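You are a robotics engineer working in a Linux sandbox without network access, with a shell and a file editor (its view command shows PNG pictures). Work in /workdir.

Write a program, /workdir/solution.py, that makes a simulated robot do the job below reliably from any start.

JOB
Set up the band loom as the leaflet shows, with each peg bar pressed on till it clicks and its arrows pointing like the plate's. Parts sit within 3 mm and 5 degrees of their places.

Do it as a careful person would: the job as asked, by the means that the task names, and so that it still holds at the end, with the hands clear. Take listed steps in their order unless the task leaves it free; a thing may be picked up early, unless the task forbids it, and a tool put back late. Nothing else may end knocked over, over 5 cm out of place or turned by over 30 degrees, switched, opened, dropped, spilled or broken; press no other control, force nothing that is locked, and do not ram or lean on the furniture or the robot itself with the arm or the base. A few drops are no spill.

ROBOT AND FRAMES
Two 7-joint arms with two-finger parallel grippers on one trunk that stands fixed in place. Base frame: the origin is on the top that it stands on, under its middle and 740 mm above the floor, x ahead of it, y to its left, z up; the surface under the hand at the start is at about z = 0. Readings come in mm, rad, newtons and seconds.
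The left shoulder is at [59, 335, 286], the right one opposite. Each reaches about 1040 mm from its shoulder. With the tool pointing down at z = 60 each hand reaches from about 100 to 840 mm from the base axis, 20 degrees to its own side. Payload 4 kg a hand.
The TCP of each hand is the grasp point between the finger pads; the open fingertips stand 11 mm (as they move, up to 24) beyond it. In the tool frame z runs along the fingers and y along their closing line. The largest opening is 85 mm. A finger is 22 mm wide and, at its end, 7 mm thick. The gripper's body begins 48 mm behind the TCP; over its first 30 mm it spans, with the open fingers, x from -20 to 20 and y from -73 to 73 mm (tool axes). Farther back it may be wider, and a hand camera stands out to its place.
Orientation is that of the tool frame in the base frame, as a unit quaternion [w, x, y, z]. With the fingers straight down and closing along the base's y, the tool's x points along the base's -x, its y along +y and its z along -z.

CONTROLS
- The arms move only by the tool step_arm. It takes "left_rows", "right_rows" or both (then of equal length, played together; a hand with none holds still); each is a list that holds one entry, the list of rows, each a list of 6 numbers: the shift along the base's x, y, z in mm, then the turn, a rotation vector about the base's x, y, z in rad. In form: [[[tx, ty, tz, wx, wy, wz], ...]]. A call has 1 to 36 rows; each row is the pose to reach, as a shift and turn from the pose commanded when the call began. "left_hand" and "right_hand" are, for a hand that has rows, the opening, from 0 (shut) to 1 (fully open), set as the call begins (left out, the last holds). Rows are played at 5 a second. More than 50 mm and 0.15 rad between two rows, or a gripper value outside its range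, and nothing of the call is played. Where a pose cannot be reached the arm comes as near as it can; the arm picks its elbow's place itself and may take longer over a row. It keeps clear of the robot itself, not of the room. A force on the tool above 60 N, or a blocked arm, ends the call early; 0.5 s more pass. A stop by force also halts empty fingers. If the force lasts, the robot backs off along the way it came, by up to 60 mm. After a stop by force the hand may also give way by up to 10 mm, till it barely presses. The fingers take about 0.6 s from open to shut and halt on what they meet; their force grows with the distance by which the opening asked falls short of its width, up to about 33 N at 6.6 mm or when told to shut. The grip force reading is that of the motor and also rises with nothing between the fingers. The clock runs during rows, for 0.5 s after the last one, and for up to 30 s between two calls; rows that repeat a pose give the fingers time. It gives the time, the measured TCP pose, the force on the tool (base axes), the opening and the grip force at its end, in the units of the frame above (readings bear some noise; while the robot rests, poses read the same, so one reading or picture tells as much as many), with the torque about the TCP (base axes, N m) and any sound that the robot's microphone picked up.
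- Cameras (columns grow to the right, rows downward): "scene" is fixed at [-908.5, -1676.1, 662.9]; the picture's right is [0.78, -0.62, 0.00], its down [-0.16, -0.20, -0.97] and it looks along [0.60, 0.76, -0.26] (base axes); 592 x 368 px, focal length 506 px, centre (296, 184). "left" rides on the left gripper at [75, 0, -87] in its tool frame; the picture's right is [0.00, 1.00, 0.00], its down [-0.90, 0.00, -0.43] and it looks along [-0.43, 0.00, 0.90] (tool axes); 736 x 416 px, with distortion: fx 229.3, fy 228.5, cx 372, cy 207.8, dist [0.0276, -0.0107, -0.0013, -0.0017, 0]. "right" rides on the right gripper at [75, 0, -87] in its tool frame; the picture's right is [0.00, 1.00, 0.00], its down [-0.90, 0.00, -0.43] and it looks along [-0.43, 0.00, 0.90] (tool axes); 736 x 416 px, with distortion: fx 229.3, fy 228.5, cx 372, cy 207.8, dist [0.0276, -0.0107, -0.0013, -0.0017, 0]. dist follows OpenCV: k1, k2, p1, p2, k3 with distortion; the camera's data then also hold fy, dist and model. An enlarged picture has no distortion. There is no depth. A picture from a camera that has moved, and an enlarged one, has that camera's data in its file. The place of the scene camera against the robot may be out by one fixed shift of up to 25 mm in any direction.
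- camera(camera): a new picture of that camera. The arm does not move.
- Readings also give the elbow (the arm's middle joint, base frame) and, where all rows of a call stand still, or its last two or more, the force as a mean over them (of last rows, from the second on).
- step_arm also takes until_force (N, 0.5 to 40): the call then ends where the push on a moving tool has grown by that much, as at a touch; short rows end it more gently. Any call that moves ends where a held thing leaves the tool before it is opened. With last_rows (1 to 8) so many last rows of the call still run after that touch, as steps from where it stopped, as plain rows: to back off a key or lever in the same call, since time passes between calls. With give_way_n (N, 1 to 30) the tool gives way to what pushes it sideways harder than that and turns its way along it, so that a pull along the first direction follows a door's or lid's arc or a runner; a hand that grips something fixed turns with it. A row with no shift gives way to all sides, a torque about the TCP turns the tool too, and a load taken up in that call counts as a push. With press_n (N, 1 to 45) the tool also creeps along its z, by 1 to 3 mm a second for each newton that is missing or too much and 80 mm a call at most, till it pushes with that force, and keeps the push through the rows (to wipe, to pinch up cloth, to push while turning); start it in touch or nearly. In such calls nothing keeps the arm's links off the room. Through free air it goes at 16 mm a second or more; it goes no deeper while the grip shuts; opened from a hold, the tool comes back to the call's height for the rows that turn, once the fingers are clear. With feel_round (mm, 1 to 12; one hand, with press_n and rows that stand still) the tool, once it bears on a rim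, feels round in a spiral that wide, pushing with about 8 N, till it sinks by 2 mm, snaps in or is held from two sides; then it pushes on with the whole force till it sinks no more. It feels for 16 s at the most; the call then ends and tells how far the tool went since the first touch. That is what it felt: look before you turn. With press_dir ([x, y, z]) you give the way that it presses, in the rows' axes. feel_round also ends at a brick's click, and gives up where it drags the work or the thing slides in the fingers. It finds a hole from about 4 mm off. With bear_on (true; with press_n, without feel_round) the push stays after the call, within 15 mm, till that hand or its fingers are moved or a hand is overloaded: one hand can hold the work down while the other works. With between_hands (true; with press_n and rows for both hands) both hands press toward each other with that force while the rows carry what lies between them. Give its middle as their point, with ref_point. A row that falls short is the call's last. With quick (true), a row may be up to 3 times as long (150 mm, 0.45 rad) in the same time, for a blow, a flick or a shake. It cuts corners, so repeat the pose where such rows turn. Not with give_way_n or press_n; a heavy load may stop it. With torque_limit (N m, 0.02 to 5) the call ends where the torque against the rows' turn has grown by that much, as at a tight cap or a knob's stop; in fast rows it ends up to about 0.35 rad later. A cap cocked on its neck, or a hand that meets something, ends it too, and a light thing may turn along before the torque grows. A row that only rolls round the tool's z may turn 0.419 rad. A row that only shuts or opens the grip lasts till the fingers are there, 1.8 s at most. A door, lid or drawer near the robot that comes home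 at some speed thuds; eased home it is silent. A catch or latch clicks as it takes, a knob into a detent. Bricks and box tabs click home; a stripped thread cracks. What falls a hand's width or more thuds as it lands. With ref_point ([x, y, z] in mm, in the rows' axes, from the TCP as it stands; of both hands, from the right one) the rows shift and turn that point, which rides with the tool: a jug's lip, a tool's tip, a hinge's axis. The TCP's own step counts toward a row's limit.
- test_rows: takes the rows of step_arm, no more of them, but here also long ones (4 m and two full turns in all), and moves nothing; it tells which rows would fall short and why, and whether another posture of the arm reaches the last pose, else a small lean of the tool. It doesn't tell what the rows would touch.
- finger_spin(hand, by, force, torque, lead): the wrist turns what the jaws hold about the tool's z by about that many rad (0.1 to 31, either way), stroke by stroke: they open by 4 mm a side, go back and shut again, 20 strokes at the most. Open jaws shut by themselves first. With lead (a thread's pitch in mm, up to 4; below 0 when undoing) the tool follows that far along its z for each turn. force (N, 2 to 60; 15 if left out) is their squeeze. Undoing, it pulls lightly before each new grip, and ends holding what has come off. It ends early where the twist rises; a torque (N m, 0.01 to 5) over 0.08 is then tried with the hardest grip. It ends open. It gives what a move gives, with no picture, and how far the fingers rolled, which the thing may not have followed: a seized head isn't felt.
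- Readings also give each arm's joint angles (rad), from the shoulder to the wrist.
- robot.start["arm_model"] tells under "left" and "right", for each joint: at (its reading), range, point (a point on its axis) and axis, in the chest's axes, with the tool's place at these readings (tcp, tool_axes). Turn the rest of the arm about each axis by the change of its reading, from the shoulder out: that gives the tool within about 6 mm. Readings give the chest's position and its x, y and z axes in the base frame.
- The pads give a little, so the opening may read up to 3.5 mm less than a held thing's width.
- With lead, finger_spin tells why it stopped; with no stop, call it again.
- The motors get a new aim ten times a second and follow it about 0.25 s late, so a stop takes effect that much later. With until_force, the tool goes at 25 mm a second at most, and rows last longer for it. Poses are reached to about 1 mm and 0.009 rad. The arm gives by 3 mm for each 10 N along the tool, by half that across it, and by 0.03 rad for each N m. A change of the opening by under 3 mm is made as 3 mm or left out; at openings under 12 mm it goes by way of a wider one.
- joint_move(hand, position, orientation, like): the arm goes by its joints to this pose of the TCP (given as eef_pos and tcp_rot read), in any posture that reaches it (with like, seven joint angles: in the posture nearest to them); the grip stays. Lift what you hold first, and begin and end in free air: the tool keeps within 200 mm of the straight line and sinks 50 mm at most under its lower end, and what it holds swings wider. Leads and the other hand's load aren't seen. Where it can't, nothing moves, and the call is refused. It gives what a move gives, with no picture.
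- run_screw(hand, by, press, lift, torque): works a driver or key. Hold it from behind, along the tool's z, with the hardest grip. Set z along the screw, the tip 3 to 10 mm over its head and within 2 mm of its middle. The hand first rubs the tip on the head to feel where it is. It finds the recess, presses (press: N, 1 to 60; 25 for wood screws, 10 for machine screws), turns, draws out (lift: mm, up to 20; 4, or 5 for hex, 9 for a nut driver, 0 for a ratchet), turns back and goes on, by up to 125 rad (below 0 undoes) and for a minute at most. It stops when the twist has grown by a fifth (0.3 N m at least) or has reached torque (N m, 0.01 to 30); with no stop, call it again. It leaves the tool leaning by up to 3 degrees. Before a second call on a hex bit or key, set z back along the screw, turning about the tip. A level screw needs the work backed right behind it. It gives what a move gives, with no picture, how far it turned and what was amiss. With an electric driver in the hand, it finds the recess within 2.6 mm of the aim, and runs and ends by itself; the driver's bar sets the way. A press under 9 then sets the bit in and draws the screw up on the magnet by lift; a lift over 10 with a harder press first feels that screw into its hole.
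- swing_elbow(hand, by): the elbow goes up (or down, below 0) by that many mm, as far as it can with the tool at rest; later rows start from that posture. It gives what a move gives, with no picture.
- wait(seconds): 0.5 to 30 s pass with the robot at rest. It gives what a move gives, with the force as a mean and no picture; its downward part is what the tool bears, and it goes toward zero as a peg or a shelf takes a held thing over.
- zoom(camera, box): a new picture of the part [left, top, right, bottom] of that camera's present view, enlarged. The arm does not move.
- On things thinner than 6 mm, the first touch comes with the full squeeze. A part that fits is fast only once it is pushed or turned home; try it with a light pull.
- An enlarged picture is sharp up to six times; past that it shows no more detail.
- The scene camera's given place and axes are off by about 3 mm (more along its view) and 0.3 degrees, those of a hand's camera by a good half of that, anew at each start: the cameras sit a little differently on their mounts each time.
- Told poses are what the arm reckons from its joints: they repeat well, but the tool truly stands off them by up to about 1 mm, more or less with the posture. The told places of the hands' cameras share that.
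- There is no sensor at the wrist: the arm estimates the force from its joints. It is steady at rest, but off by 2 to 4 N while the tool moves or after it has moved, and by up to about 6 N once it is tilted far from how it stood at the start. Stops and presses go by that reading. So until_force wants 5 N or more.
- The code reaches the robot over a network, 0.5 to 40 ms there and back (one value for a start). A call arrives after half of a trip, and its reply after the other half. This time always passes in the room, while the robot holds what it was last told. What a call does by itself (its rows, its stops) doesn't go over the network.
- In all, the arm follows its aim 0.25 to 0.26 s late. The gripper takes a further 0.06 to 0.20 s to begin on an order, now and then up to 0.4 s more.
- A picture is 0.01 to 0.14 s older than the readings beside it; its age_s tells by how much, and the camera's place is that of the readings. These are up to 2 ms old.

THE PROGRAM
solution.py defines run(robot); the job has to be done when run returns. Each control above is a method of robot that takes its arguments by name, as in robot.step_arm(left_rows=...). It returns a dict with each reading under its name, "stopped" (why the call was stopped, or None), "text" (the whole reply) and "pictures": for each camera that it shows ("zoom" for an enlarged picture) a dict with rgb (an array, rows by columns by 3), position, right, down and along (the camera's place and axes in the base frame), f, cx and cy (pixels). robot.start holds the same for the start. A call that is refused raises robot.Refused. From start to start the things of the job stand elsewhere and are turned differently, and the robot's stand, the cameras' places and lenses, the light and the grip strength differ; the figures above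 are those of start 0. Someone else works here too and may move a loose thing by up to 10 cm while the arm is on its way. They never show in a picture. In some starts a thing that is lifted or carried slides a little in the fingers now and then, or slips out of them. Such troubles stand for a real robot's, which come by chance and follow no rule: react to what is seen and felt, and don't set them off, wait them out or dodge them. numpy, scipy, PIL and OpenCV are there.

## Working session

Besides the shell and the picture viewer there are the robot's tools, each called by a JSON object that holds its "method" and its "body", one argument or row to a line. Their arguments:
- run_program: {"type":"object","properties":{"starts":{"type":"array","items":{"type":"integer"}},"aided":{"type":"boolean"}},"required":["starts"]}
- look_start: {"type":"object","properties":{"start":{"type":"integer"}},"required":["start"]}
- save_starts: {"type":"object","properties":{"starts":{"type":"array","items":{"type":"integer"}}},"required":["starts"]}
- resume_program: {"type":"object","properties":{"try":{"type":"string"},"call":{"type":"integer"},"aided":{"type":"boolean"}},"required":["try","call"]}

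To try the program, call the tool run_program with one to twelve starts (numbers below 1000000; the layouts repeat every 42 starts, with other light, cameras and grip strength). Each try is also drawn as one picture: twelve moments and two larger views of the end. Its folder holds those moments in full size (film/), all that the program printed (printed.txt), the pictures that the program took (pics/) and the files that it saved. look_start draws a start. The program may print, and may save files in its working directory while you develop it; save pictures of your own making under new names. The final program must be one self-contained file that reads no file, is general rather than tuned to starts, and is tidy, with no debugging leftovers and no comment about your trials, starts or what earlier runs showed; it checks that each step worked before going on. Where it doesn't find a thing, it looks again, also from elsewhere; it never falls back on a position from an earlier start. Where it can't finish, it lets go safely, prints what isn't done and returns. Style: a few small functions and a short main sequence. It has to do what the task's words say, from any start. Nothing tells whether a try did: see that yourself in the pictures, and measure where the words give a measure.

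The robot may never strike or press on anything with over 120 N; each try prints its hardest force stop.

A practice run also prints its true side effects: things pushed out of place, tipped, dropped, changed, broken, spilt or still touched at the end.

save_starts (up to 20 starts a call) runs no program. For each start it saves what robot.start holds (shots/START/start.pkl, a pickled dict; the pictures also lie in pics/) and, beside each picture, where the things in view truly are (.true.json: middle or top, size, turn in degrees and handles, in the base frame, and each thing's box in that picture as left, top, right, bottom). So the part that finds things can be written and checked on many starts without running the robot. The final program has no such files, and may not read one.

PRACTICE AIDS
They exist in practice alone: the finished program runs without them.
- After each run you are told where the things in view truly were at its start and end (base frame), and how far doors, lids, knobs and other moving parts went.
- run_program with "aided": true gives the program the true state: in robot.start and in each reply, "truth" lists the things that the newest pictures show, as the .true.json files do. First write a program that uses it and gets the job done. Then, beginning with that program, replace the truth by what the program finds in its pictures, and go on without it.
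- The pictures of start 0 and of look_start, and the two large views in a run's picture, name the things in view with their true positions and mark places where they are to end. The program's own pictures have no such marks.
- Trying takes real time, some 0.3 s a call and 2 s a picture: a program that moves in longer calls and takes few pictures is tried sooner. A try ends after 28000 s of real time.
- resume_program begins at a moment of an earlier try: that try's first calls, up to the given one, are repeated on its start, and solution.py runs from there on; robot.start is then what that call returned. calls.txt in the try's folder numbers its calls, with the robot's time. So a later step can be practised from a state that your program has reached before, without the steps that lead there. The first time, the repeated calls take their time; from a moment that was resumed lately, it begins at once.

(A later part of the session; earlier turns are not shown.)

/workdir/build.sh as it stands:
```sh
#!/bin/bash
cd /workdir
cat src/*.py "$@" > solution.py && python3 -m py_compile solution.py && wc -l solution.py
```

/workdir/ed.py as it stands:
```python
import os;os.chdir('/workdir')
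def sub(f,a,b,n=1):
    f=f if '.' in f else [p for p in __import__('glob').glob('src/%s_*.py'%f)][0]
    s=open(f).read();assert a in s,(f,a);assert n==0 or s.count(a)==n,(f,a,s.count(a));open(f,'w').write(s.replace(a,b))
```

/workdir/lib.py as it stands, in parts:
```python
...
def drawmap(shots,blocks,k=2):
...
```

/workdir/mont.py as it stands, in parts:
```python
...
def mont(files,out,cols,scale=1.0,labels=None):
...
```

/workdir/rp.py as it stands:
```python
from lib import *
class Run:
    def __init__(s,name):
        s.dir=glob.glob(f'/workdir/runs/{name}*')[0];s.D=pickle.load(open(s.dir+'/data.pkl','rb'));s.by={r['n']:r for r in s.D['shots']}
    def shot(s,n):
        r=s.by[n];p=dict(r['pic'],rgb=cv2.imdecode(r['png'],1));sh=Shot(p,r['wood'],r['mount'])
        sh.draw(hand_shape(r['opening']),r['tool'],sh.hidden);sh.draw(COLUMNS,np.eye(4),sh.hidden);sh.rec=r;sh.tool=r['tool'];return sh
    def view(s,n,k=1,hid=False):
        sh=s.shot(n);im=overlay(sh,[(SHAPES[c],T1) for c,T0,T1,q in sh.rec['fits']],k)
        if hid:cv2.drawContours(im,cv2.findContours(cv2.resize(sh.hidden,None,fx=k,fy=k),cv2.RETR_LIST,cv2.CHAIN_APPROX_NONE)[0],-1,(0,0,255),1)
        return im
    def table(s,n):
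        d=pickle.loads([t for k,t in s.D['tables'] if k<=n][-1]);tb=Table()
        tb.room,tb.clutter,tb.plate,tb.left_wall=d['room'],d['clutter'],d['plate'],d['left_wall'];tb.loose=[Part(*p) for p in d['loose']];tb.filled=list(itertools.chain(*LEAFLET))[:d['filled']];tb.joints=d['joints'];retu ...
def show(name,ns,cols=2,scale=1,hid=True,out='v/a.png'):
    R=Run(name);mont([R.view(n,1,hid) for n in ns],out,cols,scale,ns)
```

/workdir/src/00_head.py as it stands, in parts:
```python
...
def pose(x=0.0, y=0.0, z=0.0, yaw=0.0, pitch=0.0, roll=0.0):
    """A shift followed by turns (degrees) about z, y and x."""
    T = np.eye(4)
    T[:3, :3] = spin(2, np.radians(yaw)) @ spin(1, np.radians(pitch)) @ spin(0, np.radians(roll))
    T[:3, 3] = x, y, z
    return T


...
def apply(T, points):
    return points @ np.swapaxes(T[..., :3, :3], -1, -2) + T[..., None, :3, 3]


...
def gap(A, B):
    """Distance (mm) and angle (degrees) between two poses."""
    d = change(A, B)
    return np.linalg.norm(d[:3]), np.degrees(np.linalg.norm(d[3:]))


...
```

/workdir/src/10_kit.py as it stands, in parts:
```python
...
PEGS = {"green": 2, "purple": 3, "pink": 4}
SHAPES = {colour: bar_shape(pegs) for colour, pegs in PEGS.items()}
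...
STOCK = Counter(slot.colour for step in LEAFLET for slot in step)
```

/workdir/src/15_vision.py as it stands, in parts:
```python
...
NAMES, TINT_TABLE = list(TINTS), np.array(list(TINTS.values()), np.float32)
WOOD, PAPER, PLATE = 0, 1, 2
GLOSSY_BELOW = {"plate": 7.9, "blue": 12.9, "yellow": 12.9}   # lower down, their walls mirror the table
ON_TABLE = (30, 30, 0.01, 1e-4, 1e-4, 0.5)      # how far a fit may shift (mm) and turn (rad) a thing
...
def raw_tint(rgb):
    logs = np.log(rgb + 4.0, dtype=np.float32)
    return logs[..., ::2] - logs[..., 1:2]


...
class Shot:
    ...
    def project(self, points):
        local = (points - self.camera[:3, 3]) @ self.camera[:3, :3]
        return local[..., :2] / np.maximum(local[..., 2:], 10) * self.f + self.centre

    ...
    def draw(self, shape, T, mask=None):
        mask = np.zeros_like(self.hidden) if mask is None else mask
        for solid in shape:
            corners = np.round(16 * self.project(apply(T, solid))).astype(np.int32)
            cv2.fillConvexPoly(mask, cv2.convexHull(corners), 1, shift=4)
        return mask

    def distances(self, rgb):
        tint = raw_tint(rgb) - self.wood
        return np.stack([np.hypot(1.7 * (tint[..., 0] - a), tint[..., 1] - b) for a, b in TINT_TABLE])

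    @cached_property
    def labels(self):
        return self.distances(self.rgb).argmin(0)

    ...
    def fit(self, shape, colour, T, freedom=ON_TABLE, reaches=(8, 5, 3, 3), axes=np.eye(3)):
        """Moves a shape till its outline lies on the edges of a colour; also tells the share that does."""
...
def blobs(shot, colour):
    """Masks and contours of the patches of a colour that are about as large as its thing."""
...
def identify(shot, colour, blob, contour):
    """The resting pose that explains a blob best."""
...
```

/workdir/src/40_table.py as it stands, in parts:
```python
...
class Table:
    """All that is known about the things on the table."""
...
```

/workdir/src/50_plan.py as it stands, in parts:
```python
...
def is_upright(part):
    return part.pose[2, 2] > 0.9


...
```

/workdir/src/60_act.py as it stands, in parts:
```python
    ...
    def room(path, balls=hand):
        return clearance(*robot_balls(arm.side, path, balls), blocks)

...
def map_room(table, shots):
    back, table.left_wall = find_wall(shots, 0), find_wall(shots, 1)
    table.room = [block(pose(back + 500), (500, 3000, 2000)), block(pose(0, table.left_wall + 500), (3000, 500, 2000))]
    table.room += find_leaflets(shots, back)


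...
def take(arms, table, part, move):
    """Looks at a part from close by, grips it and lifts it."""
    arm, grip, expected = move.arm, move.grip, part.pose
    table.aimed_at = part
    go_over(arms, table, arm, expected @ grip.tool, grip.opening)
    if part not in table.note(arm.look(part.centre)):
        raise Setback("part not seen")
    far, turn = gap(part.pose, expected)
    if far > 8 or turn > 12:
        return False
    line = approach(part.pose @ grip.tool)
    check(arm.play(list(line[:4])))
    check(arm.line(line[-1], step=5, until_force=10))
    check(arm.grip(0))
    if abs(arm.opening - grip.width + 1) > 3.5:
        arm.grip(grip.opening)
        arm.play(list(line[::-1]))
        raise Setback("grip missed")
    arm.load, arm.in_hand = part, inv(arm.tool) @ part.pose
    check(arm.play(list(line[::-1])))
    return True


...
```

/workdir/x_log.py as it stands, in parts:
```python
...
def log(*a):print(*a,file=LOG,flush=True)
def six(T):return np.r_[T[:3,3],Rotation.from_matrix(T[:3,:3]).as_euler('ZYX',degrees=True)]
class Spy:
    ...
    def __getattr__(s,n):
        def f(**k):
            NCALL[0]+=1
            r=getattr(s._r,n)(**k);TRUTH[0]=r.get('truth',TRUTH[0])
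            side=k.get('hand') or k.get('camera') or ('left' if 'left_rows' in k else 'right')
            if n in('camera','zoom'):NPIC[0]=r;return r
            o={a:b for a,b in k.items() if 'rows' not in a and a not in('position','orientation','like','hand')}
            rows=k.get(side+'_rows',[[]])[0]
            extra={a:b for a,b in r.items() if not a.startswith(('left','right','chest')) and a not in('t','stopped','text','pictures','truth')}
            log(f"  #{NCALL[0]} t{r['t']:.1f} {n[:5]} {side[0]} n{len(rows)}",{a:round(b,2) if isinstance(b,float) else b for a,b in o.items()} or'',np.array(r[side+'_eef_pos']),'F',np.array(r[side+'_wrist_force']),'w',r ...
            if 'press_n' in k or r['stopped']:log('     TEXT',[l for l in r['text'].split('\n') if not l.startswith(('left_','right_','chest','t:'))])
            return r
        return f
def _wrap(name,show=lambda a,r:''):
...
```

View /workdir/v/a.png

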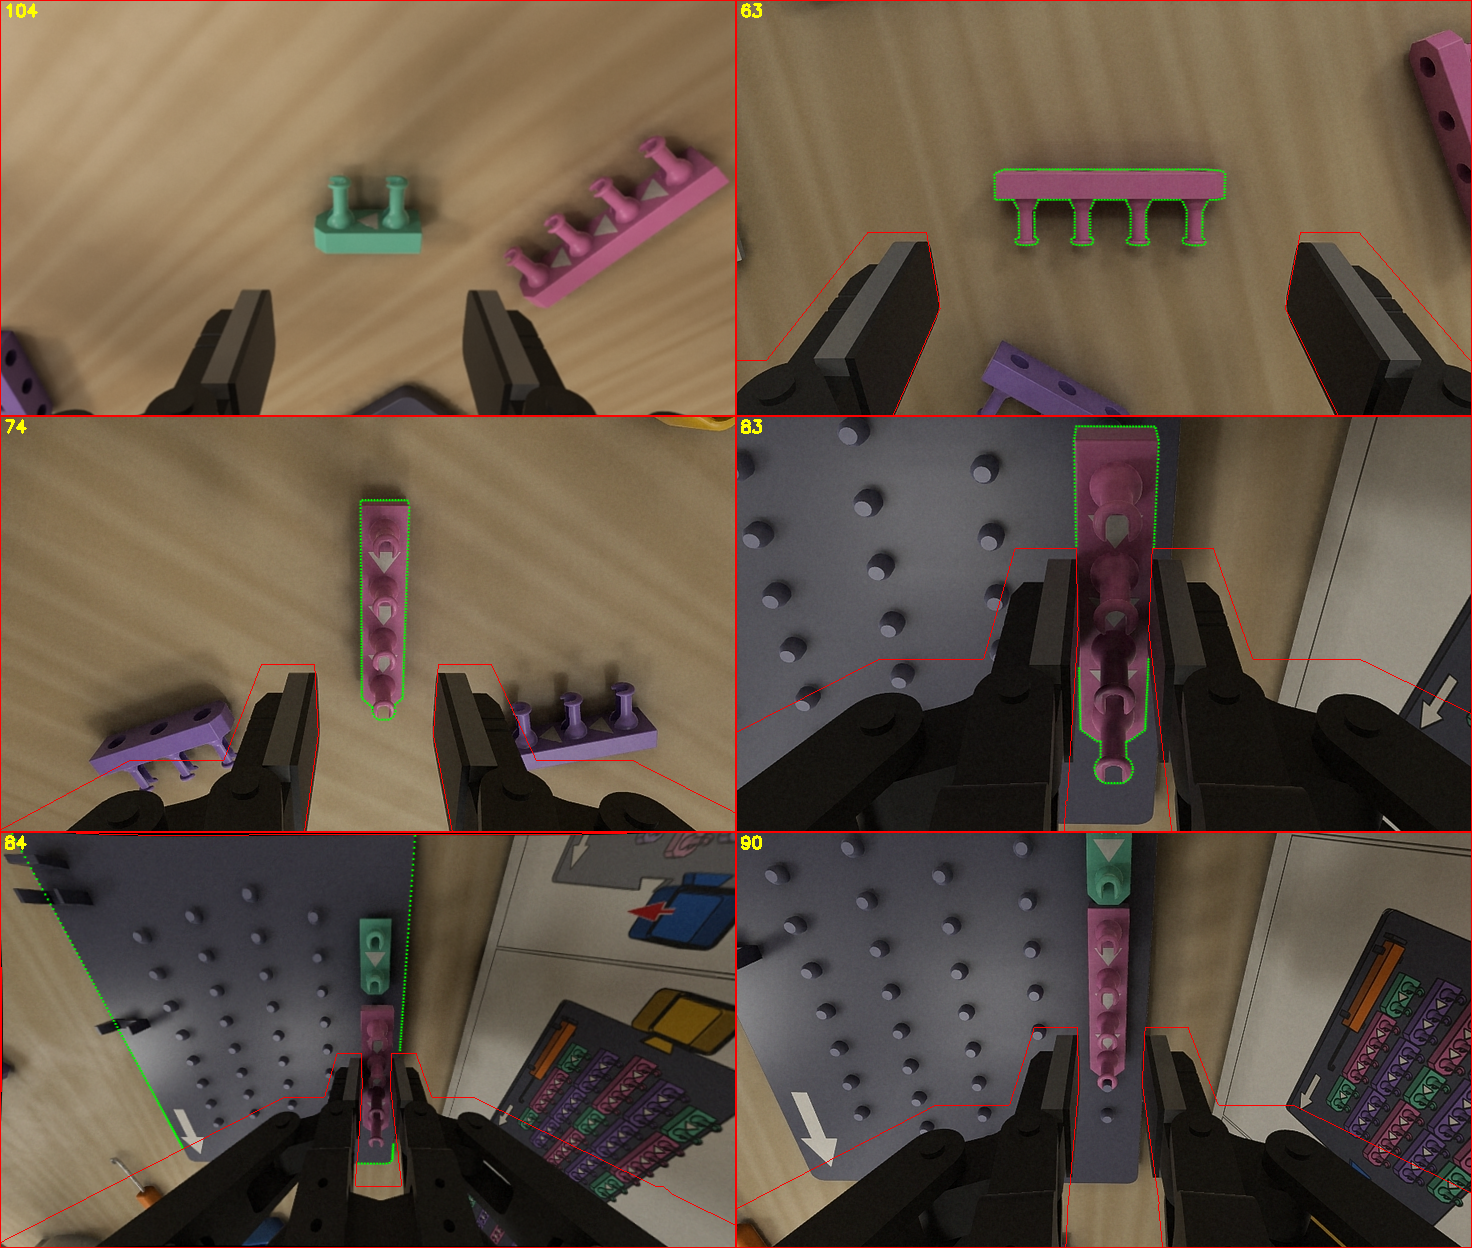

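```bash
cd /workdir && python3 - <<'E'
from rp import *
R=Run('014_start5')
for n,r in R.by.items():
    sh=R.shot(n);t=raw_tint(sh.rgb)-sh.wood;m=(sh.labels==WOOD)&(sh.hidden==0)
    print(n,r['side'][0],np.median(t[m],0),round(m.mean(),2),end=' | ')
sh=R.shot(104);t=raw_tint(sh.rgb)-sh.wood
print();print(sh.wood,t[240,370],sh.rgb[240,370],t[150,370],sh.labels[240,370],sh.labels[150,370])
pal=np.array([(120,160,200),(255,255,255),(60,60,60),(0,255,0),(200,0,120),(180,100,255),(255,0,0),(0,255,255),(0,120,255),(160,160,0)],np.uint8)
mont([pal[sh.labels],pal[R.shot(93).labels]],'v/a.png',2,.7)
E
```

```text
2 l [0. 0.] 0.37 | 3 l [-0.01  0.  ] 0.74 | 4 l [-0.01  0.01] 0.83 | 5 l [0. 0.] 0.88 | 6 l [ 0.01 -0.02] 0.88 | 7 l [ 0.02 -0.02] 0.8 | 8 l [ 0.01 -0.02] 0.88 | 10 r [0.   0.02] 0.44 | 11 r [-0.01  0.03] 0.87 | 12 r [-0.    0.01] 0.33 | 13 r [-0.01  0.03] 0.68 | 14 r [-0.  0.] 0.83 | 15 r [0. 0.] 0.8 | 16 r [0. 0.] 0.19 | 17 r [ 0. -0.] 0.87 | 20 r [0.02 0.03] 0.36 | 21 r [-0.01  0.01] 0.64 | 24 l [0.01 0.01] 0.28 | 26 l [ 0.   -0.01] 0.66 | 28 l [ 0.   -0.01] 0.67 | 40 r [0.   0.02] 0.74 | 46 r [ 0.02 -0.02] 0.15 | 47 r [ 0.01 -0.01] 0.22 | 49 r [ 0.02 -0.03] 0.15 | 50 r [ 0.01 -0.01] 0.18 | 56 r [ 0.02 -0.02] 0.15 | 59 l [ 0.02 -0.01] 0.76 | 61 l [ 0.02 -0.01] 0.76 | 63 l [ 0.02 -0.01] 0.76 | 74 l [0.01 0.  ] 0.76 | 80 l [0.01 0.  ] 0.09 | 81 l [-0.01  0.02] 0.19 | 83 l [ 0.02 -0.01] 0.1 | 84 l [-0.01  0.02] 0.15 | 90 l [0. 0.] 0.12 | 93 r [-0.  0.] 0.71 | 104 r [nan nan] 0.0 | 
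[ 0.17 -0.29] [-0.64  0.08] [ 99. 161. 131.] [-0.01  0.01] 3 0
numpy/_core/fromnumeric.py:3860: RuntimeWarning: Mean of empty slice.
  return _methods._mean(a, axis=axis, dtype=dtype,
numpy/_core/_methods.py:136: RuntimeWarning: invalid value encountered in divide
  ret = um.true_divide(
```

View /workdir/v/a.png

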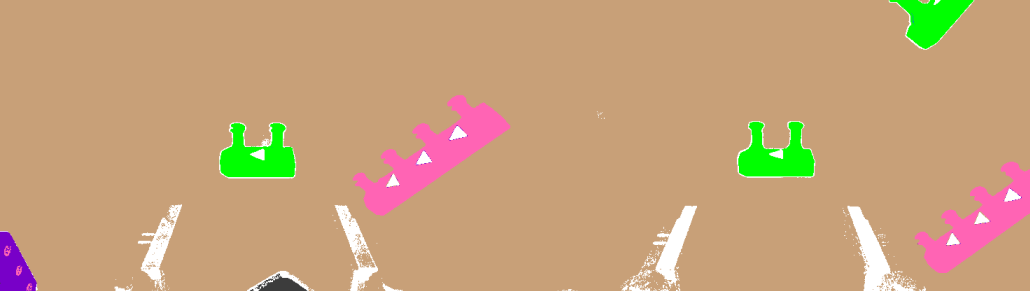

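```bash
cd /workdir && python3 - <<'E'
from ed import *
sub('15','''        for solid in shape:
            corners = np.round(16 * self.project(apply(T, solid))).astype(np.int32)
            cv2.fillConvexPoly(mask, cv2.convexHull(corners), 1, shift=4)
        return mask
''','''        for solid in shape:
            corners = apply(T, solid)
            ahead = (corners - self.camera[:3, 3]) @ self.camera[:3, 2] - 10
            front, behind = corners[ahead > 0], corners[ahead <= 0]
            share = ahead[ahead > 0, None] / (ahead[ahead > 0, None] - ahead[ahead <= 0])
            cuts = (front[:, None] + share[..., None] * (behind - front[:, None])).reshape(-1, 3)
            if len(front):
                uv = np.round(16 * self.project(np.vstack([front, cuts]))).astype(np.int32)
                cv2.fillConvexPoly(mask, cv2.convexHull(uv), 1, shift=4)
        return mask
''')
sub('60','''    if far > 8 or turn > 12:
        return False
''','''    if part.colour in PEGS and not is_upright(part) and turn > 160:
        part.pose = part.pose @ pose(yaw=180)
        far, turn = gap(part.pose, expected)
    if far > 8 or turn > 12:
        return False
''')
sub('x_log.py',"""            if 'press_n' in k or r['stopped']:log('     TEXT',[l for l in r['text'].split('\\n') if not l.startswith(('left_','right_','chest','t:'))])\n""","")
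sub('x_log.py',"r['stopped'] or'',extra","(r['stopped'] or'').replace('the force on the tool changed by as much as was asked','TOUCH')[:200].split('; the commanded')[0],extra")
E
./build.sh x_log.py
```

```text
1286 solution.py
```

{"method": "run_program", "body": {
  "starts": [5,12,20,21],
  "aided": true
}}

```text
start 5: the program ran to its end; ended at 53 s after 43 calls; force stops 0; side effects: none; picture: runs/015_start5/film.png
truly, at the start (base frame, mm): loom plate middle [375.0, 0.0, 11.0], turned -90.0 degrees; band cup middle [558.0, 356.0, 13.0], turned 94.0 degrees; band cup middle [331.0, -264.0, 13.0], turned -165.0 degrees; band hook middle [211.0, -194.0, 7.0], turned 94.0 degrees; short peg bar middle [216.0, -42.0, 8.0], turned -59.0 degrees; long peg bar middle [498.0, -284.0, 8.0], turned 49.0 degrees; short peg bar middle [327.0, -350.0, 8.0], turned 177.0 degrees; medium peg bar middle [402.0, -197.0, 8.0], turned 172.0 degrees; medium peg bar middle [176.0, -390.0, 8.0], turned 172.0 degrees; medium peg bar middle [585.0, 273.0, 8.0], turned 111.0 degrees; long peg bar middle [446.0, -398.0, 8.0], turned -6.0 degrees; short peg bar middle [259.0, -346.0, 8.0], turned 138.0 degrees; long peg bar middle [386.0, 226.0, 8.0], turned 164.0 degrees; medium peg bar middle [142.0, -15.0, 8.0], turned -45.0 degrees; medium peg bar middle [334.0, 430.0, 8.0], turned -39.0 degrees; medium peg bar middle [430.0, 295.0, 8.0], turned 134.0 degrees
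truly, at the end (base frame, mm): loom plate middle [375.0, 0.0, 11.0], turned -90.0 degrees; band cup middle [558.0, 356.0, 13.0], turned 94.0 degrees; band cup middle [331.0, -264.0, 13.0], turned -165.0 degrees; band hook middle [211.0, -194.0, 7.0], turned 94.0 degrees; short peg bar middle [494.0, 1.0, 8.0], turned -79.0 degrees; long peg bar middle [498.0, -284.0, 8.0], turned 49.0 degrees; short peg bar middle [327.0, -350.0, 8.0], turned 177.0 degrees; medium peg bar middle [402.0, -197.0, 8.0], turned 172.0 degrees; medium peg bar middle [176.0, -390.0, 8.0], turned 172.0 degrees; medium peg bar middle [585.0, 273.0, 8.0], turned 111.0 degrees; long peg bar middle [446.0, -398.0, 8.0], turned -6.0 degrees; short peg bar middle [259.0, -346.0, 8.0], turned 138.0 degrees; long peg bar middle [386.0, 226.0, 8.0], turned 164.0 degrees; medium peg bar middle [142.0, -15.0, 8.0], turned -45.0 degrees; medium peg bar middle [334.0, 430.0, 8.0], turned -39.0 degrees; medium peg bar middle [430.0, 295.0, 8.0], turned 134.0 degrees
EXC Setback('stopped in row 12 (right hand): the held thing left the tool; the commanded pose is now the measured one')

start 12: the program ran to its end; ended at 20 s after 18 calls; force stops 0; side effects: none; picture: runs/015_start12/film.png
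truly, at the start (base frame, mm): loom plate middle [333.0, 290.0, 11.0], turned -91.0 degrees; band cup middle [402.0, 476.0, 13.0], turned 8.0 degrees; band cup middle [267.0, 85.0, 13.0], turned 102.0 degrees; short peg bar middle [408.0, 76.0, 8.0], turned 137.0 degrees; long peg bar middle [221.0, -30.0, 8.0], turned 100.0 degrees; short peg bar middle [337.0, -4.0, 8.0], turned 65.0 degrees; medium peg bar middle [469.0, 5.0, 8.0], turned -163.0 degrees; medium peg bar middle [345.0, -109.0, 8.0], turned -130.0 degrees; medium peg bar middle [270.0, 679.0, 8.0], turned -134.0 degrees; long peg bar middle [-19.0, 208.0, 8.0], turned 45.0 degrees; short peg bar middle [185.0, 165.0, 8.0], turned 59.0 degrees; long peg bar middle [297.0, 497.0, 8.0], turned -4.0 degrees; medium peg bar middle [396.0, 566.0, 8.0], turned 97.0 degrees; medium peg bar middle [498.0, 624.0, 8.0], turned 125.0 degrees; short peg bar middle [209.0, 565.0, 8.0], turned 137.0 degrees; long peg bar middle [159.0, 258.0, 8.0], turned 52.0 degrees
truly, at the end (base frame, mm): loom plate middle [333.0, 290.0, 11.0], turned -91.0 degrees; band cup middle [402.0, 476.0, 13.0], turned 8.0 degrees; band cup middle [267.0, 85.0, 13.0], turned 102.0 degrees; band hook middle [86.0, 491.0, 7.0], turned 126.0 degrees; short peg bar middle [408.0, 76.0, 8.0], turned 137.0 degrees; long peg bar middle [221.0, -30.0, 8.0], turned 100.0 degrees; short peg bar middle [337.0, -4.0, 8.0], turned 65.0 degrees; medium peg bar middle [469.0, 5.0, 8.0], turned -163.0 degrees; medium peg bar middle [345.0, -109.0, 8.0], turned -130.0 degrees; medium peg bar middle [270.0, 679.0, 8.0], turned -134.0 degrees; long peg bar middle [-19.0, 208.0, 8.0], turned 45.0 degrees; short peg bar middle [185.0, 165.0, 8.0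], turned 59.0 degrees; long peg bar middle [297.0, 497.0, 8.0], turned -4.0 degrees; medium peg bar middle [35.0, 609.0, 8.0], turned 136.0 degrees; medium peg bar middle [396.0, 566.0, 8.0], turned 97.0 degrees; medium peg bar middle [498.0, 624.0, 8.0], turned 125.0 degrees
EXC Setback('no clear way')

start 20: the program ran to its end; ended at 91 s after 72 calls; force stops 0; side effects: none; picture: runs/015_start20/film.png
truly, at the start (base frame, mm): loom plate middle [388.0, -55.0, 11.0], turned -92.0 degrees; band cup middle [408.0, 245.0, 13.0], turned -145.0 degrees; band cup middle [420.0, -294.0, 13.0], turned -54.0 degrees; band hook middle [136.0, -204.0, 7.0], turned -70.0 degrees; short peg bar middle [352.0, -445.0, 8.0], turned 0.0 degrees; long peg bar middle [313.0, -317.0, 8.0], turned 6.0 degrees; short peg bar middle [179.0, -336.0, 8.0], turned -157.0 degrees; medium peg bar middle [270.0, -386.0, 8.0], turned 110.0 degrees; medium peg bar middle [350.0, -381.0, 8.0], turned -39.0 degrees; medium peg bar middle [459.0, 356.0, 8.0], turned 91.0 degrees; long peg bar middle [226.0, -20.0, 8.0], turned 151.0 degrees; short peg bar middle [445.0, -406.0, 8.0], turned -66.0 degrees; medium peg bar middle [301.0, 264.0, 8.0], turned 112.0 degrees; medium peg bar middle [507.0, 264.0, 8.0], turned -63.0 degrees; short peg bar middle [306.0, 126.0, 8.0], turned 112.0 degrees; short peg bar middle [373.0, 143.0, 8.0], turned -84.0 degrees
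truly, at the end (base frame, mm): loom plate middle [388.0, -55.0, 11.0], turned -92.0 degrees; band cup middle [408.0, 245.0, 13.0], turned -145.0 degrees; band cup middle [420.0, -294.0, 13.0], turned -54.0 degrees; band hook middle [136.0, -204.0, 7.0], turned -70.0 degrees; short peg bar middle [352.0, -445.0, 8.0], turned 0.0 degrees; long peg bar middle [313.0, -317.0, 8.0], turned 6.0 degrees; short peg bar middle [179.0, -336.0, 8.0], turned -157.0 degrees; medium peg bar middle [270.0, -386.0, 8.0], turned 110.0 degrees; medium peg bar middle [350.0, -381.0, 8.0], turned -39.0 degrees; medium peg bar middle [459.0, 356.0, 8.0], turned 91.0 degrees; long peg bar middle [580.0, 304.0, 13.0], turned 121.0 degrees; short peg bar middle [445.0, -406.0, 8.0], turned -66.0 degrees; long peg bar middle [109.0, -51.0, 8.0], turned -104.0 degrees; medium peg bar middle [301.0, 264.0, 8.0], turned 112.0 degrees; medium peg bar middle [507.0, 264.0, 8.0], turned -63.0 degrees; medium peg bar middle [87.0, 172.0, 8.0], turned 31.0 degrees
EXC Setback('no clear way')

start 21: the program ran to its end; ended at 110 s after 79 calls; force stops 0; side effects: none; picture: runs/015_start21/film.png
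truly, at the start (base frame, mm): loom plate middle [348.0, -89.0, 11.0], turned 90.0 degrees; band cup middle [649.0, 264.0, 13.0], turned -174.0 degrees; band cup middle [469.0, -424.0, 13.0], turned 35.0 degrees; band hook middle [287.0, 221.0, 7.0], turned -112.0 degrees; short peg bar middle [478.0, -290.0, 8.0], turned 68.0 degrees; long peg bar middle [494.0, -174.0, 8.0], turned 124.0 degrees; short peg bar middle [175.0, -328.0, 8.0], turned -117.0 degrees; medium peg bar middle [367.0, -441.0, 8.0], turned -148.0 degrees; medium peg bar middle [285.0, -267.0, 8.0], turned -67.0 degrees; medium peg bar middle [442.0, 402.0, 8.0], turned 120.0 degrees; long peg bar middle [55.0, -175.0, 8.0], turned -83.0 degrees; short peg bar middle [393.0, -335.0, 8.0], turned -145.0 degrees; medium peg bar middle [182.0, 126.0, 8.0], turned -84.0 degrees; medium peg bar middle [365.0, 161.0, 8.0], turned 59.0 degrees; medium peg bar middle [365.0, 255.0, 8.0], turned -102.0 degrees; short peg bar middle [329.0, 337.0, 8.0], turned 44.0 degrees
truly, at the end (base frame, mm): loom plate middle [348.0, -89.0, 11.0], turned 90.0 degrees; band cup middle [469.0, -424.0, 13.0], turned 35.0 degrees; band hook middle [287.0, 221.0, 7.0], turned -112.0 degrees; short peg bar middle [271.0, -149.0, 22.0], turned 89.0 degrees; long peg bar middle [494.0, -174.0, 8.0], turned 124.0 degrees; short peg bar middle [175.0, -328.0, 8.0], turned -117.0 degrees; medium peg bar middle [367.0, -441.0, 8.0], turned -148.0 degrees; medium peg bar middle [285.0, -267.0, 8.0], turned -67.0 degrees; medium peg bar middle [442.0, 402.0, 8.0], turned 120.0 degrees; long peg bar middle [55.0, -175.0, 8.0], turned -83.0 degrees; short peg bar middle [393.0, -335.0, 8.0], turned -145.0 degrees; long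 peg bar middle [579.0, -389.0, 13.0], turned 30.0 degrees; medium peg bar middle [182.0, 126.0, 8.0], turned -84.0 degrees; medium peg bar middle [365.0, 161.0, 8.0], turned 59.0 degrees; medium peg bar middle [365.0, 255.0, 8.0], turned -102.0 degrees; long peg bar middle [182.0, 6.0, 8.0], turned -119.0 degrees
EXC Setback('part not seen')
```

```bash
cd /workdir && cat > lg <<'E'
#!/bin/bash
# lg RUN [grep -A n pattern | tail n]
f=$(ls -d /workdir/runs/$1*)/log.txt
grep -v '^        err\|^   pic\|^    \+[~^]' $f | cut -c1-${W:-190}
E
chmod +x lg; ./lg 015_start5 | grep -B8 Traceback; for s in 12 20 21; do echo; ./lg 015_start$s | grep '^==\|^survey'; ./lg 015_start$s | grep -B3 -A14 Traceback | grep -v '^  File'; done
```

```text
  #36 t41.7 step_ l n22  [364.7 330.9 580.8] F [ 0.  -2.2  1.7] w 51.2 0.1  
  #37 t44.8 step_ r n13 {'right_hand': 0.35} [ 400.3 -331.7   87.9] F [0.3 1.2 0.8] w 30.4 0.0  
   note 38 [('green', [399.0, -333.0], 0.93, [1.7, 0.7])] 
  #39 t46.3 step_ r n4  [ 398.9 -332.9   43.2] F [ 0.4  0.  -0.2] w 30.4 0.1  
  #40 t47.5 step_ r n3 {'until_force': 10} [ 398.6 -332.6   28.1] F [-0.2  0.2  0.8] w 30.4 0.0  
  #41 t48.8 step_ r n2 {'right_hand': 0.0} [ 398.5 -332.7   28.2] F [-0.3  0.2  1.2] w 15.8 29.5  
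  #42 t50.5 step_ r n6  [ 398.4 -332.6   88.7] F [0.4 0.6 0.3] w 15.8 29.8  
  #43 t53.3 step_ r n12  [454.8  51.7  95.5] F [0.7 1.2 0.3] w 0.0 22.1 stopped in row 12 (right hand): the held thing left the tool {'stopped in row 12 (right hand)': 'the held thing left t
Traceback (most recent call last):

   note 16 [] 
   note 17 [] 
  #18 t20.1 step_ l n6  [365.3 330.2 581.6] F [-0.3 -0.4  0.3] w 85.1 0.0  
Traceback (most recent call last):
<run_path>.Setback: no clear way


survey (array([388.06, -54.51,   0.  , -92.19,  -0.  ,  -0.  ]), {}, 13, np.float64(495.0)) cpu5.4
== FLIP green right [385. 144.   8. -83.  -0.  90.] -> [ 250.  185.   -0. -120.    0.   -0.] tool [ 371.  143.   27. -173.   10.  180.] cost2.7 filled 0 cpu6
== SEAT green right [ 250.  185.   -0. -120.    0.   -0.] -> [467.   2.   8. -92.  -0.  -0.] tool [ 250.  185.   28.   60.   -0. -180.] cost1.8 filled 0 cpu6
== FLIP pink right [220. -32.   8. 151.   0.  90.] -> [580. 304.  -0. 120.  -0.  -0.] tool [226. -21.  19.  61.  30. 180.] cost2.2 filled 1 cpu7
== SEAT pink left [580. 304.  -0. 120.  -0.  -0.] -> [464. -59.   8. -92.   0.   0.] tool [580. 304.  28. 120.  -0. 180.] cost3.5 filled 1 cpu7
  #71 t89.3 step_ r n2 {'right_hand': 1.0} [576.9 302.8  20.3] F [ 1.  -1.   0.3] w 85.1 0.0  
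  #72 t91.0 step_ r n6  [560.5 293.1  76.6] F [ 1.5 -1.2 -0.6] w 85.1 0.0  
== SEAT pink left [580. 304.  -0. 120.  -0.  -0.] -> [464. -59.   8. -92.   0.   0.] tool [580. 304.  28. 120.  -0. 180.] cost3.5 filled 1 cpu7
Traceback (most recent call last):

survey (array([348.81, -86.71,  -0.  ,  89.88,  -0.  ,   0.  ]), {}, 15, np.float64(495.0)) cpu4.7
== FLIP green right [ 466. -283.    8.   68.    0.   90.] -> [430.  93.  -0.  60.  -0.  -0.] tool [ 480. -289.   27.  -22.   20.  180.] cost3.1 filled 0 cpu5
== SEAT green left [430.  93.  -0.  60.  -0.  -0.] -> [ 272. -147.    8.   90.   -0.    0.] tool [ 430.   93.   28. -120.    0. -180.] cost1.5 filled 0 cpu6
== FLIP pink left [ 196. -135.    8.   82.   -0.   90.] -> [ 580. -389.    0.   30.   -0.    0.] tool [ 208. -137.   19.   -8.   30.  180.] cost2.2 filled 1 cpu6
== SEAT pink right [ 580. -389.    0.   30.   -0.    0.] -> [272. -89.   8.  90.   0.   0.] tool [ 580. -389.   28.   30.   -0. -180.] cost1.5 filled 1 cpu7
  #77 t107.1 step_ l n25  [364.8 330.1 579.9] F [0.2 0.  1.5] w 85.3 0.2  
  #78 t110.5 step_ r n14 {'right_hand': 0.35} [ 580.5 -390.    87.8] F [1.4 0.  0.8] w 29.9 0.1  
   note 79 [] 
Traceback (most recent call last):
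<run_path>.Setback: part not seen
```

```bash
cd /workdir && python3 - <<'E'
from rp import *
R=Run('015_start12');sh=[R.shot(n) for n,r in R.by.items() if 'dist' in r['pic']];tb=Table();map_room(tb,sh)
print(tb.left_wall,[(b[9:12]@b[:9].reshape(3,3).T).round() for b in tb.room])
a=drawmap(sh,tb.room[2:])
R=Run('015_start20');sh=[R.shot(n) for n,r in R.by.items() if 'dist' in r['pic'] and n<26];tb=R.table(72)
b=drawmap(sh,tb.room[2:]+tb.clutter)
R=Run('015_start21');sh=[R.shot(n) for n,r in R.by.items() if 'dist' in r['pic'] and n<26];tb=R.table(72)
c=drawmap(sh,tb.room[2:]+tb.clutter)
mont([a,b,c,R.view(79,1,True)],'v/a.png',2,.8)
E
```

```text
845.0 [array([975.,   0.,   0.]), array([   0., 1345.,    0.])]
```

View /workdir/v/a.png

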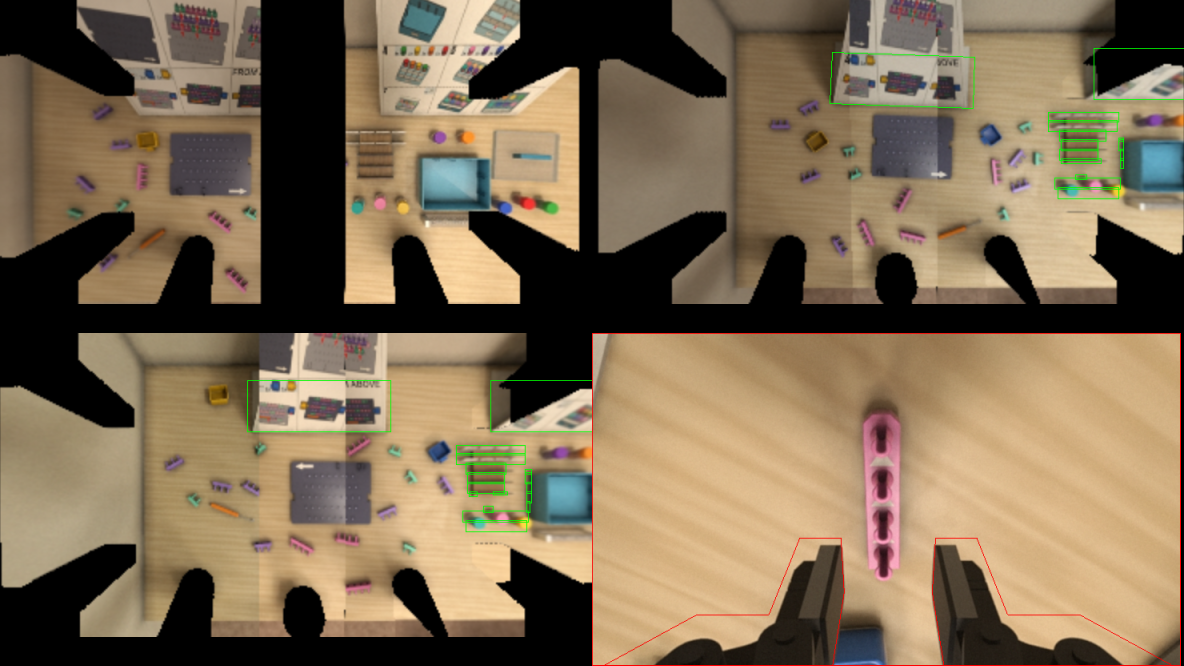

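```bash
cd /workdir && cat >> rp.py <<'E'
PAL=np.array([(120,160,200),(255,255,255),(60,60,60),(0,255,0),(200,0,120),(180,100,255),(255,0,0),(0,255,255),(0,120,255),(160,160,0)],np.uint8)
E
python3 - <<'E'
from rp import *
R=Run('015_start21');sh=R.shot(79);t=raw_tint(sh.rgb)-sh.wood
for b,c in blobs(sh,'pink'):
    p=identify(sh,'pink',b,c);print(p.score,six(p.pose))
print(sh.wood,[(sh.rgb[v,u],t[v,u]) for u,v in((346,150),(350,200),(362,130),(300,150))])
k=3;cr=lambda im:cv2.resize(im[80:330,300:430],None,fx=k,fy=k,interpolation=cv2.INTER_NEAREST)
R2=Run('014_start5');s2=R2.shot(74)
mont([cr(sh.rgb.astype(np.uint8)[...,::-1]),cr(PAL[sh.labels]),cr(s2.rgb.astype(np.uint8)[...,::-1][:,20:]),cr(PAL[s2.labels][:,20:])],'v/a.png',4,.8)
E
```

```text
0.3713399263137483 [ 596.17 -378.85    0.     30.1    -0.     -0.  ]
[ 0.18 -0.31] [(array([215., 137., 159.], dtype=float32), array([0.26, 0.45], dtype=float32)), (array([211., 127., 153.], dtype=float32), array([0.32, 0.49], dtype=float32)), (array([42., 21., 23.], dtype=float32), array([0.43, 0.38], dtype=float32)), (array([196., 164., 123.], dtype=float32), array([-0.  ,  0.03], dtype=float32))]
```

View /workdir/v/a.png

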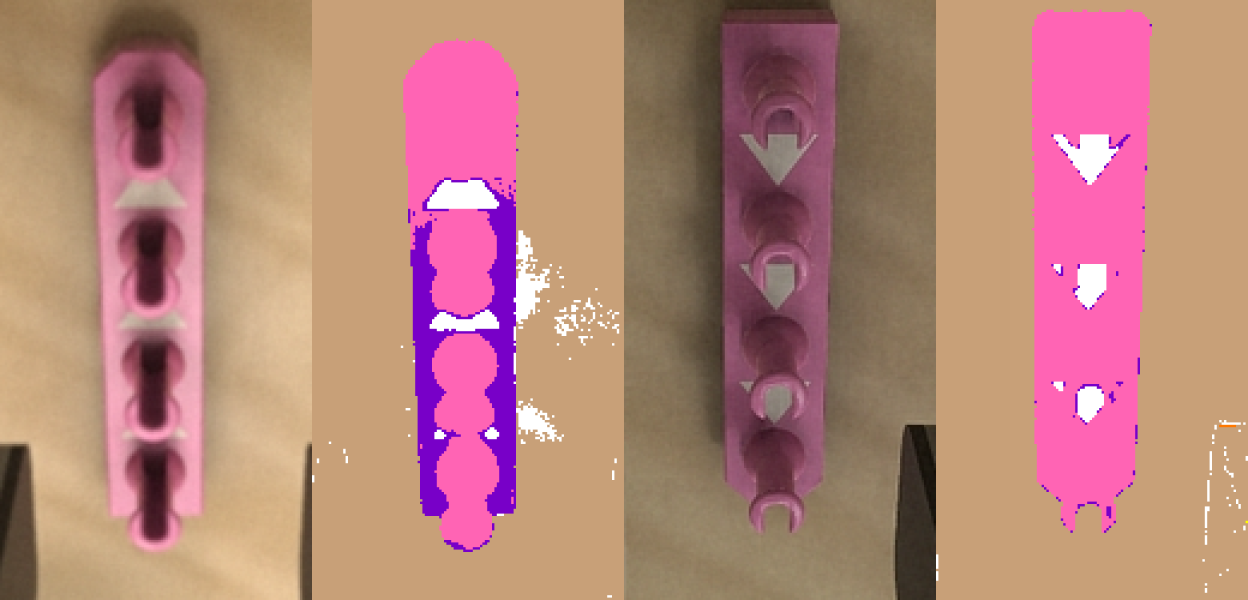

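```bash
cd /workdir && cat > t_col.py <<'E'
from rp import *
import sys
def scores(names):
    out=[]
    for name in names:
        R=Run(name)
        for n,r in R.by.items():
            if 'dist' in r['pic']:continue
            sh=R.shot(n);border=cv2.dilate(sh.hidden,np.ones((5,5)))
            for c in STOCK:
                for b,ct in blobs(sh,c):
                    if (b&border).any():continue
                    p=identify(sh,c,b,ct);out.append((c,p.score,name,n))
    for c in STOCK:print(c,np.sort([s for k,s,*_ in out if k==c]).round(2).tolist())
    print([o for o in out if .5<o[1]<.84])
scores(['014_start5','015_start12','015_start20','015_start21'])
E
python3 t_col.py
python3 - <<'E'
from ed import *
sub('15','''        tint = raw_tint(rgb) - self.wood
        return np.stack([np.hypot(1.7 * (tint[..., 0] - a), tint[..., 1] - b) for a, b in TINT_TABLE])
''','''        """How far pixels are from each tint; gloss may have paled them part of the way to white."""
        u, v = np.moveaxis((raw_tint(rgb) - self.wood - TINT_TABLE[PAPER]) * STRETCH, -1, 0).copy()
        found = []
        for k, (a, b) in enumerate((TINT_TABLE - TINT_TABLE[PAPER]) * STRETCH):
            depth = np.clip((a * u + b * v) / (a * a + b * b), 0.65, 1.1) if NAMES[k] in STOCK else 1
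            found.append(cv2.magnitude(u - depth * a, v - depth * b))
        return np.stack(found)
''')
sub('15','WOOD, PAPER, PLATE = 0, 1, 2','WOOD, PAPER, PLATE = 0, 1, 2\nSTRETCH = np.float32([1.7, 1])')
E
python3 t_col.py
```

```text
green [0.71, 0.72, 0.84, 0.84, 0.85, 0.85, 0.85, 0.86, 0.86, 0.86, 0.86, 0.87, 0.87, 0.87, 0.87, 0.87, 0.87, 0.88, 0.89, 0.89, 0.89, 0.89, 0.89, 0.9, 0.9, 0.9, 0.9, 0.9, 0.9, 0.9, 0.91, 0.91, 0.91, 0.91, 0.92, 0.92, 0.92, 0.92, 0.92, 0.93, 0.93, 0.93, 0.94]
pink [0.34, 0.35, 0.37, 0.38, 0.4, 0.4, 0.42, 0.42, 0.44, 0.44, 0.45, 0.45, 0.46, 0.49, 0.5, 0.51, 0.85, 0.87, 0.87, 0.88, 0.89, 0.89, 0.9, 0.91, 0.91, 0.91, 0.92, 0.92, 0.92, 0.92, 0.92, 0.92, 0.92, 0.93, 0.93, 0.93, 0.93, 0.93, 0.93, 0.93, 0.94, 0.94, 0.94, 0.94, 0.94, 0.95, 0.95, 0.95, 0.95, 0.95, 0.96, 0.96]
purple [0.02, 0.03, 0.03, 0.04, 0.04, 0.05, 0.05, 0.05, 0.05, 0.28, 0.39, 0.53, 0.53, 0.53, 0.85, 0.86, 0.86, 0.87, 0.88, 0.88, 0.89, 0.89, 0.89, 0.89, 0.9, 0.9, 0.9, 0.9, 0.9, 0.91, 0.91, 0.91, 0.91, 0.91, 0.91, 0.91, 0.92, 0.92, 0.93, 0.93, 0.93, 0.93, 0.93, 0.93, 0.94, 0.94, 0.94]
orange [0.31, 0.34, 0.34, 0.34, 0.87, 0.87, 0.88, 0.94, 0.95, 0.95]
blue [0.3, 0.31, 0.81, 0.86, 0.93, 0.94, 0.94]
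yellow [0.24, 0.29, 0.32, 0.33, 0.33, 0.91, 0.93, 0.93, 0.95, 0.95]
[('green', 0.7140825035561877, '015_start12', 13), ('pink', 0.5106964041875285, '015_start12', 13), ('green', 0.7181745396317054, '015_start12', 14), ('pink', 0.5010045662100456, '015_start12', 17), ('purple', 0.5273224043715847, '015_start20', 9), ('purple', 0.525987525987526, '015_start20', 10), ('purple', 0.5287246722288439, '015_start20', 15), ('green', 0.8357023411371237, '015_start20', 27), ('blue', 0.8144090056285178, '015_start20', 27)]
green [0.02, 0.02, 0.71, 0.72, 0.9, 0.9, 0.9, 0.9, 0.9, 0.9, 0.91, 0.91, 0.91, 0.91, 0.91, 0.91, 0.91, 0.91, 0.91, 0.92, 0.92, 0.92, 0.92, 0.92, 0.92, 0.92, 0.92, 0.93, 0.93, 0.93, 0.94, 0.94, 0.94, 0.94, 0.94, 0.94, 0.95, 0.95, 0.95, 0.95, 0.96, 0.96, 0.96, 0.97]
pink [0.33, 0.36, 0.42, 0.43, 0.43, 0.44, 0.44, 0.45, 0.45, 0.45, 0.46, 0.47, 0.54, 0.54, 0.55, 0.9, 0.9, 0.91, 0.92, 0.92, 0.92, 0.94, 0.94, 0.94, 0.94, 0.94, 0.94, 0.94, 0.94, 0.94, 0.94, 0.95, 0.95, 0.95, 0.95, 0.95, 0.95, 0.95, 0.95, 0.95, 0.95, 0.95, 0.96, 0.96, 0.96, 0.96, 0.96, 0.96, 0.96, 0.97, 0.97, 0.97]
purple [0.02, 0.03, 0.03, 0.2, 0.24, 0.26, 0.31, 0.33, 0.34, 0.8, 0.84, 0.88, 0.89, 0.89, 0.89, 0.9, 0.9, 0.91, 0.91, 0.91, 0.91, 0.92, 0.92, 0.92, 0.92, 0.92, 0.92, 0.92, 0.92, 0.93, 0.93, 0.93, 0.94, 0.94, 0.94, 0.94, 0.94, 0.95, 0.95, 0.95, 0.96, 0.96, 0.96, 0.96, 0.97]
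orange [0.03, 0.05, 0.09, 0.1, 0.11, 0.11, 0.13, 0.14, 0.17, 0.21, 0.22, 0.3, 0.34, 0.36, 0.36, 0.4, 0.85, 0.92, 0.94, 0.94, 0.96, 0.97]
blue [0.01, 0.01, 0.33, 0.87, 0.88, 0.95, 0.96, 0.96]
yellow [0.29, 0.34, 0.35, 0.35, 0.37, 0.92, 0.94, 0.95, 0.95, 0.96]
[('green', 0.7181945743685687, '015_start12', 13), ('pink', 0.5378428838144478, '015_start12', 13), ('green', 0.7148109243697479, '015_start12', 14), ('pink', 0.546242774566474, '015_start12', 14), ('pink', 0.535458452722063, '015_start12', 17), ('purple', 0.7982885085574573, '015_start21', 21)]
```

```bash
cd /workdir && python3 - <<'E'
from rp import *
ims=[]
for name,n in(('015_start21',21),('015_start12',13)):
    sh=Run(name).shot(n);ims+=[sh.rgb.astype(np.uint8)[...,::-1].copy(),PAL[sh.labels]]
    for c in('purple','green'):
        for b,ct in blobs(sh,c):
            p=identify(sh,c,b,ct);print(c,p.score,sh.fit(SHAPES[c],c,p.pose,reaches=(3,))[1],sh.project(p.centre),p.grain)
mont(ims,'v/a.png',2,.8)
E
```

```text
purple 0.7982885085574573 0.6482758620689655 [573.99  49.2 ] 0.5043578502920618
green 0.7181945743685687 0.2087912087912088 [363.93 204.52] 0.5845885416984565
```

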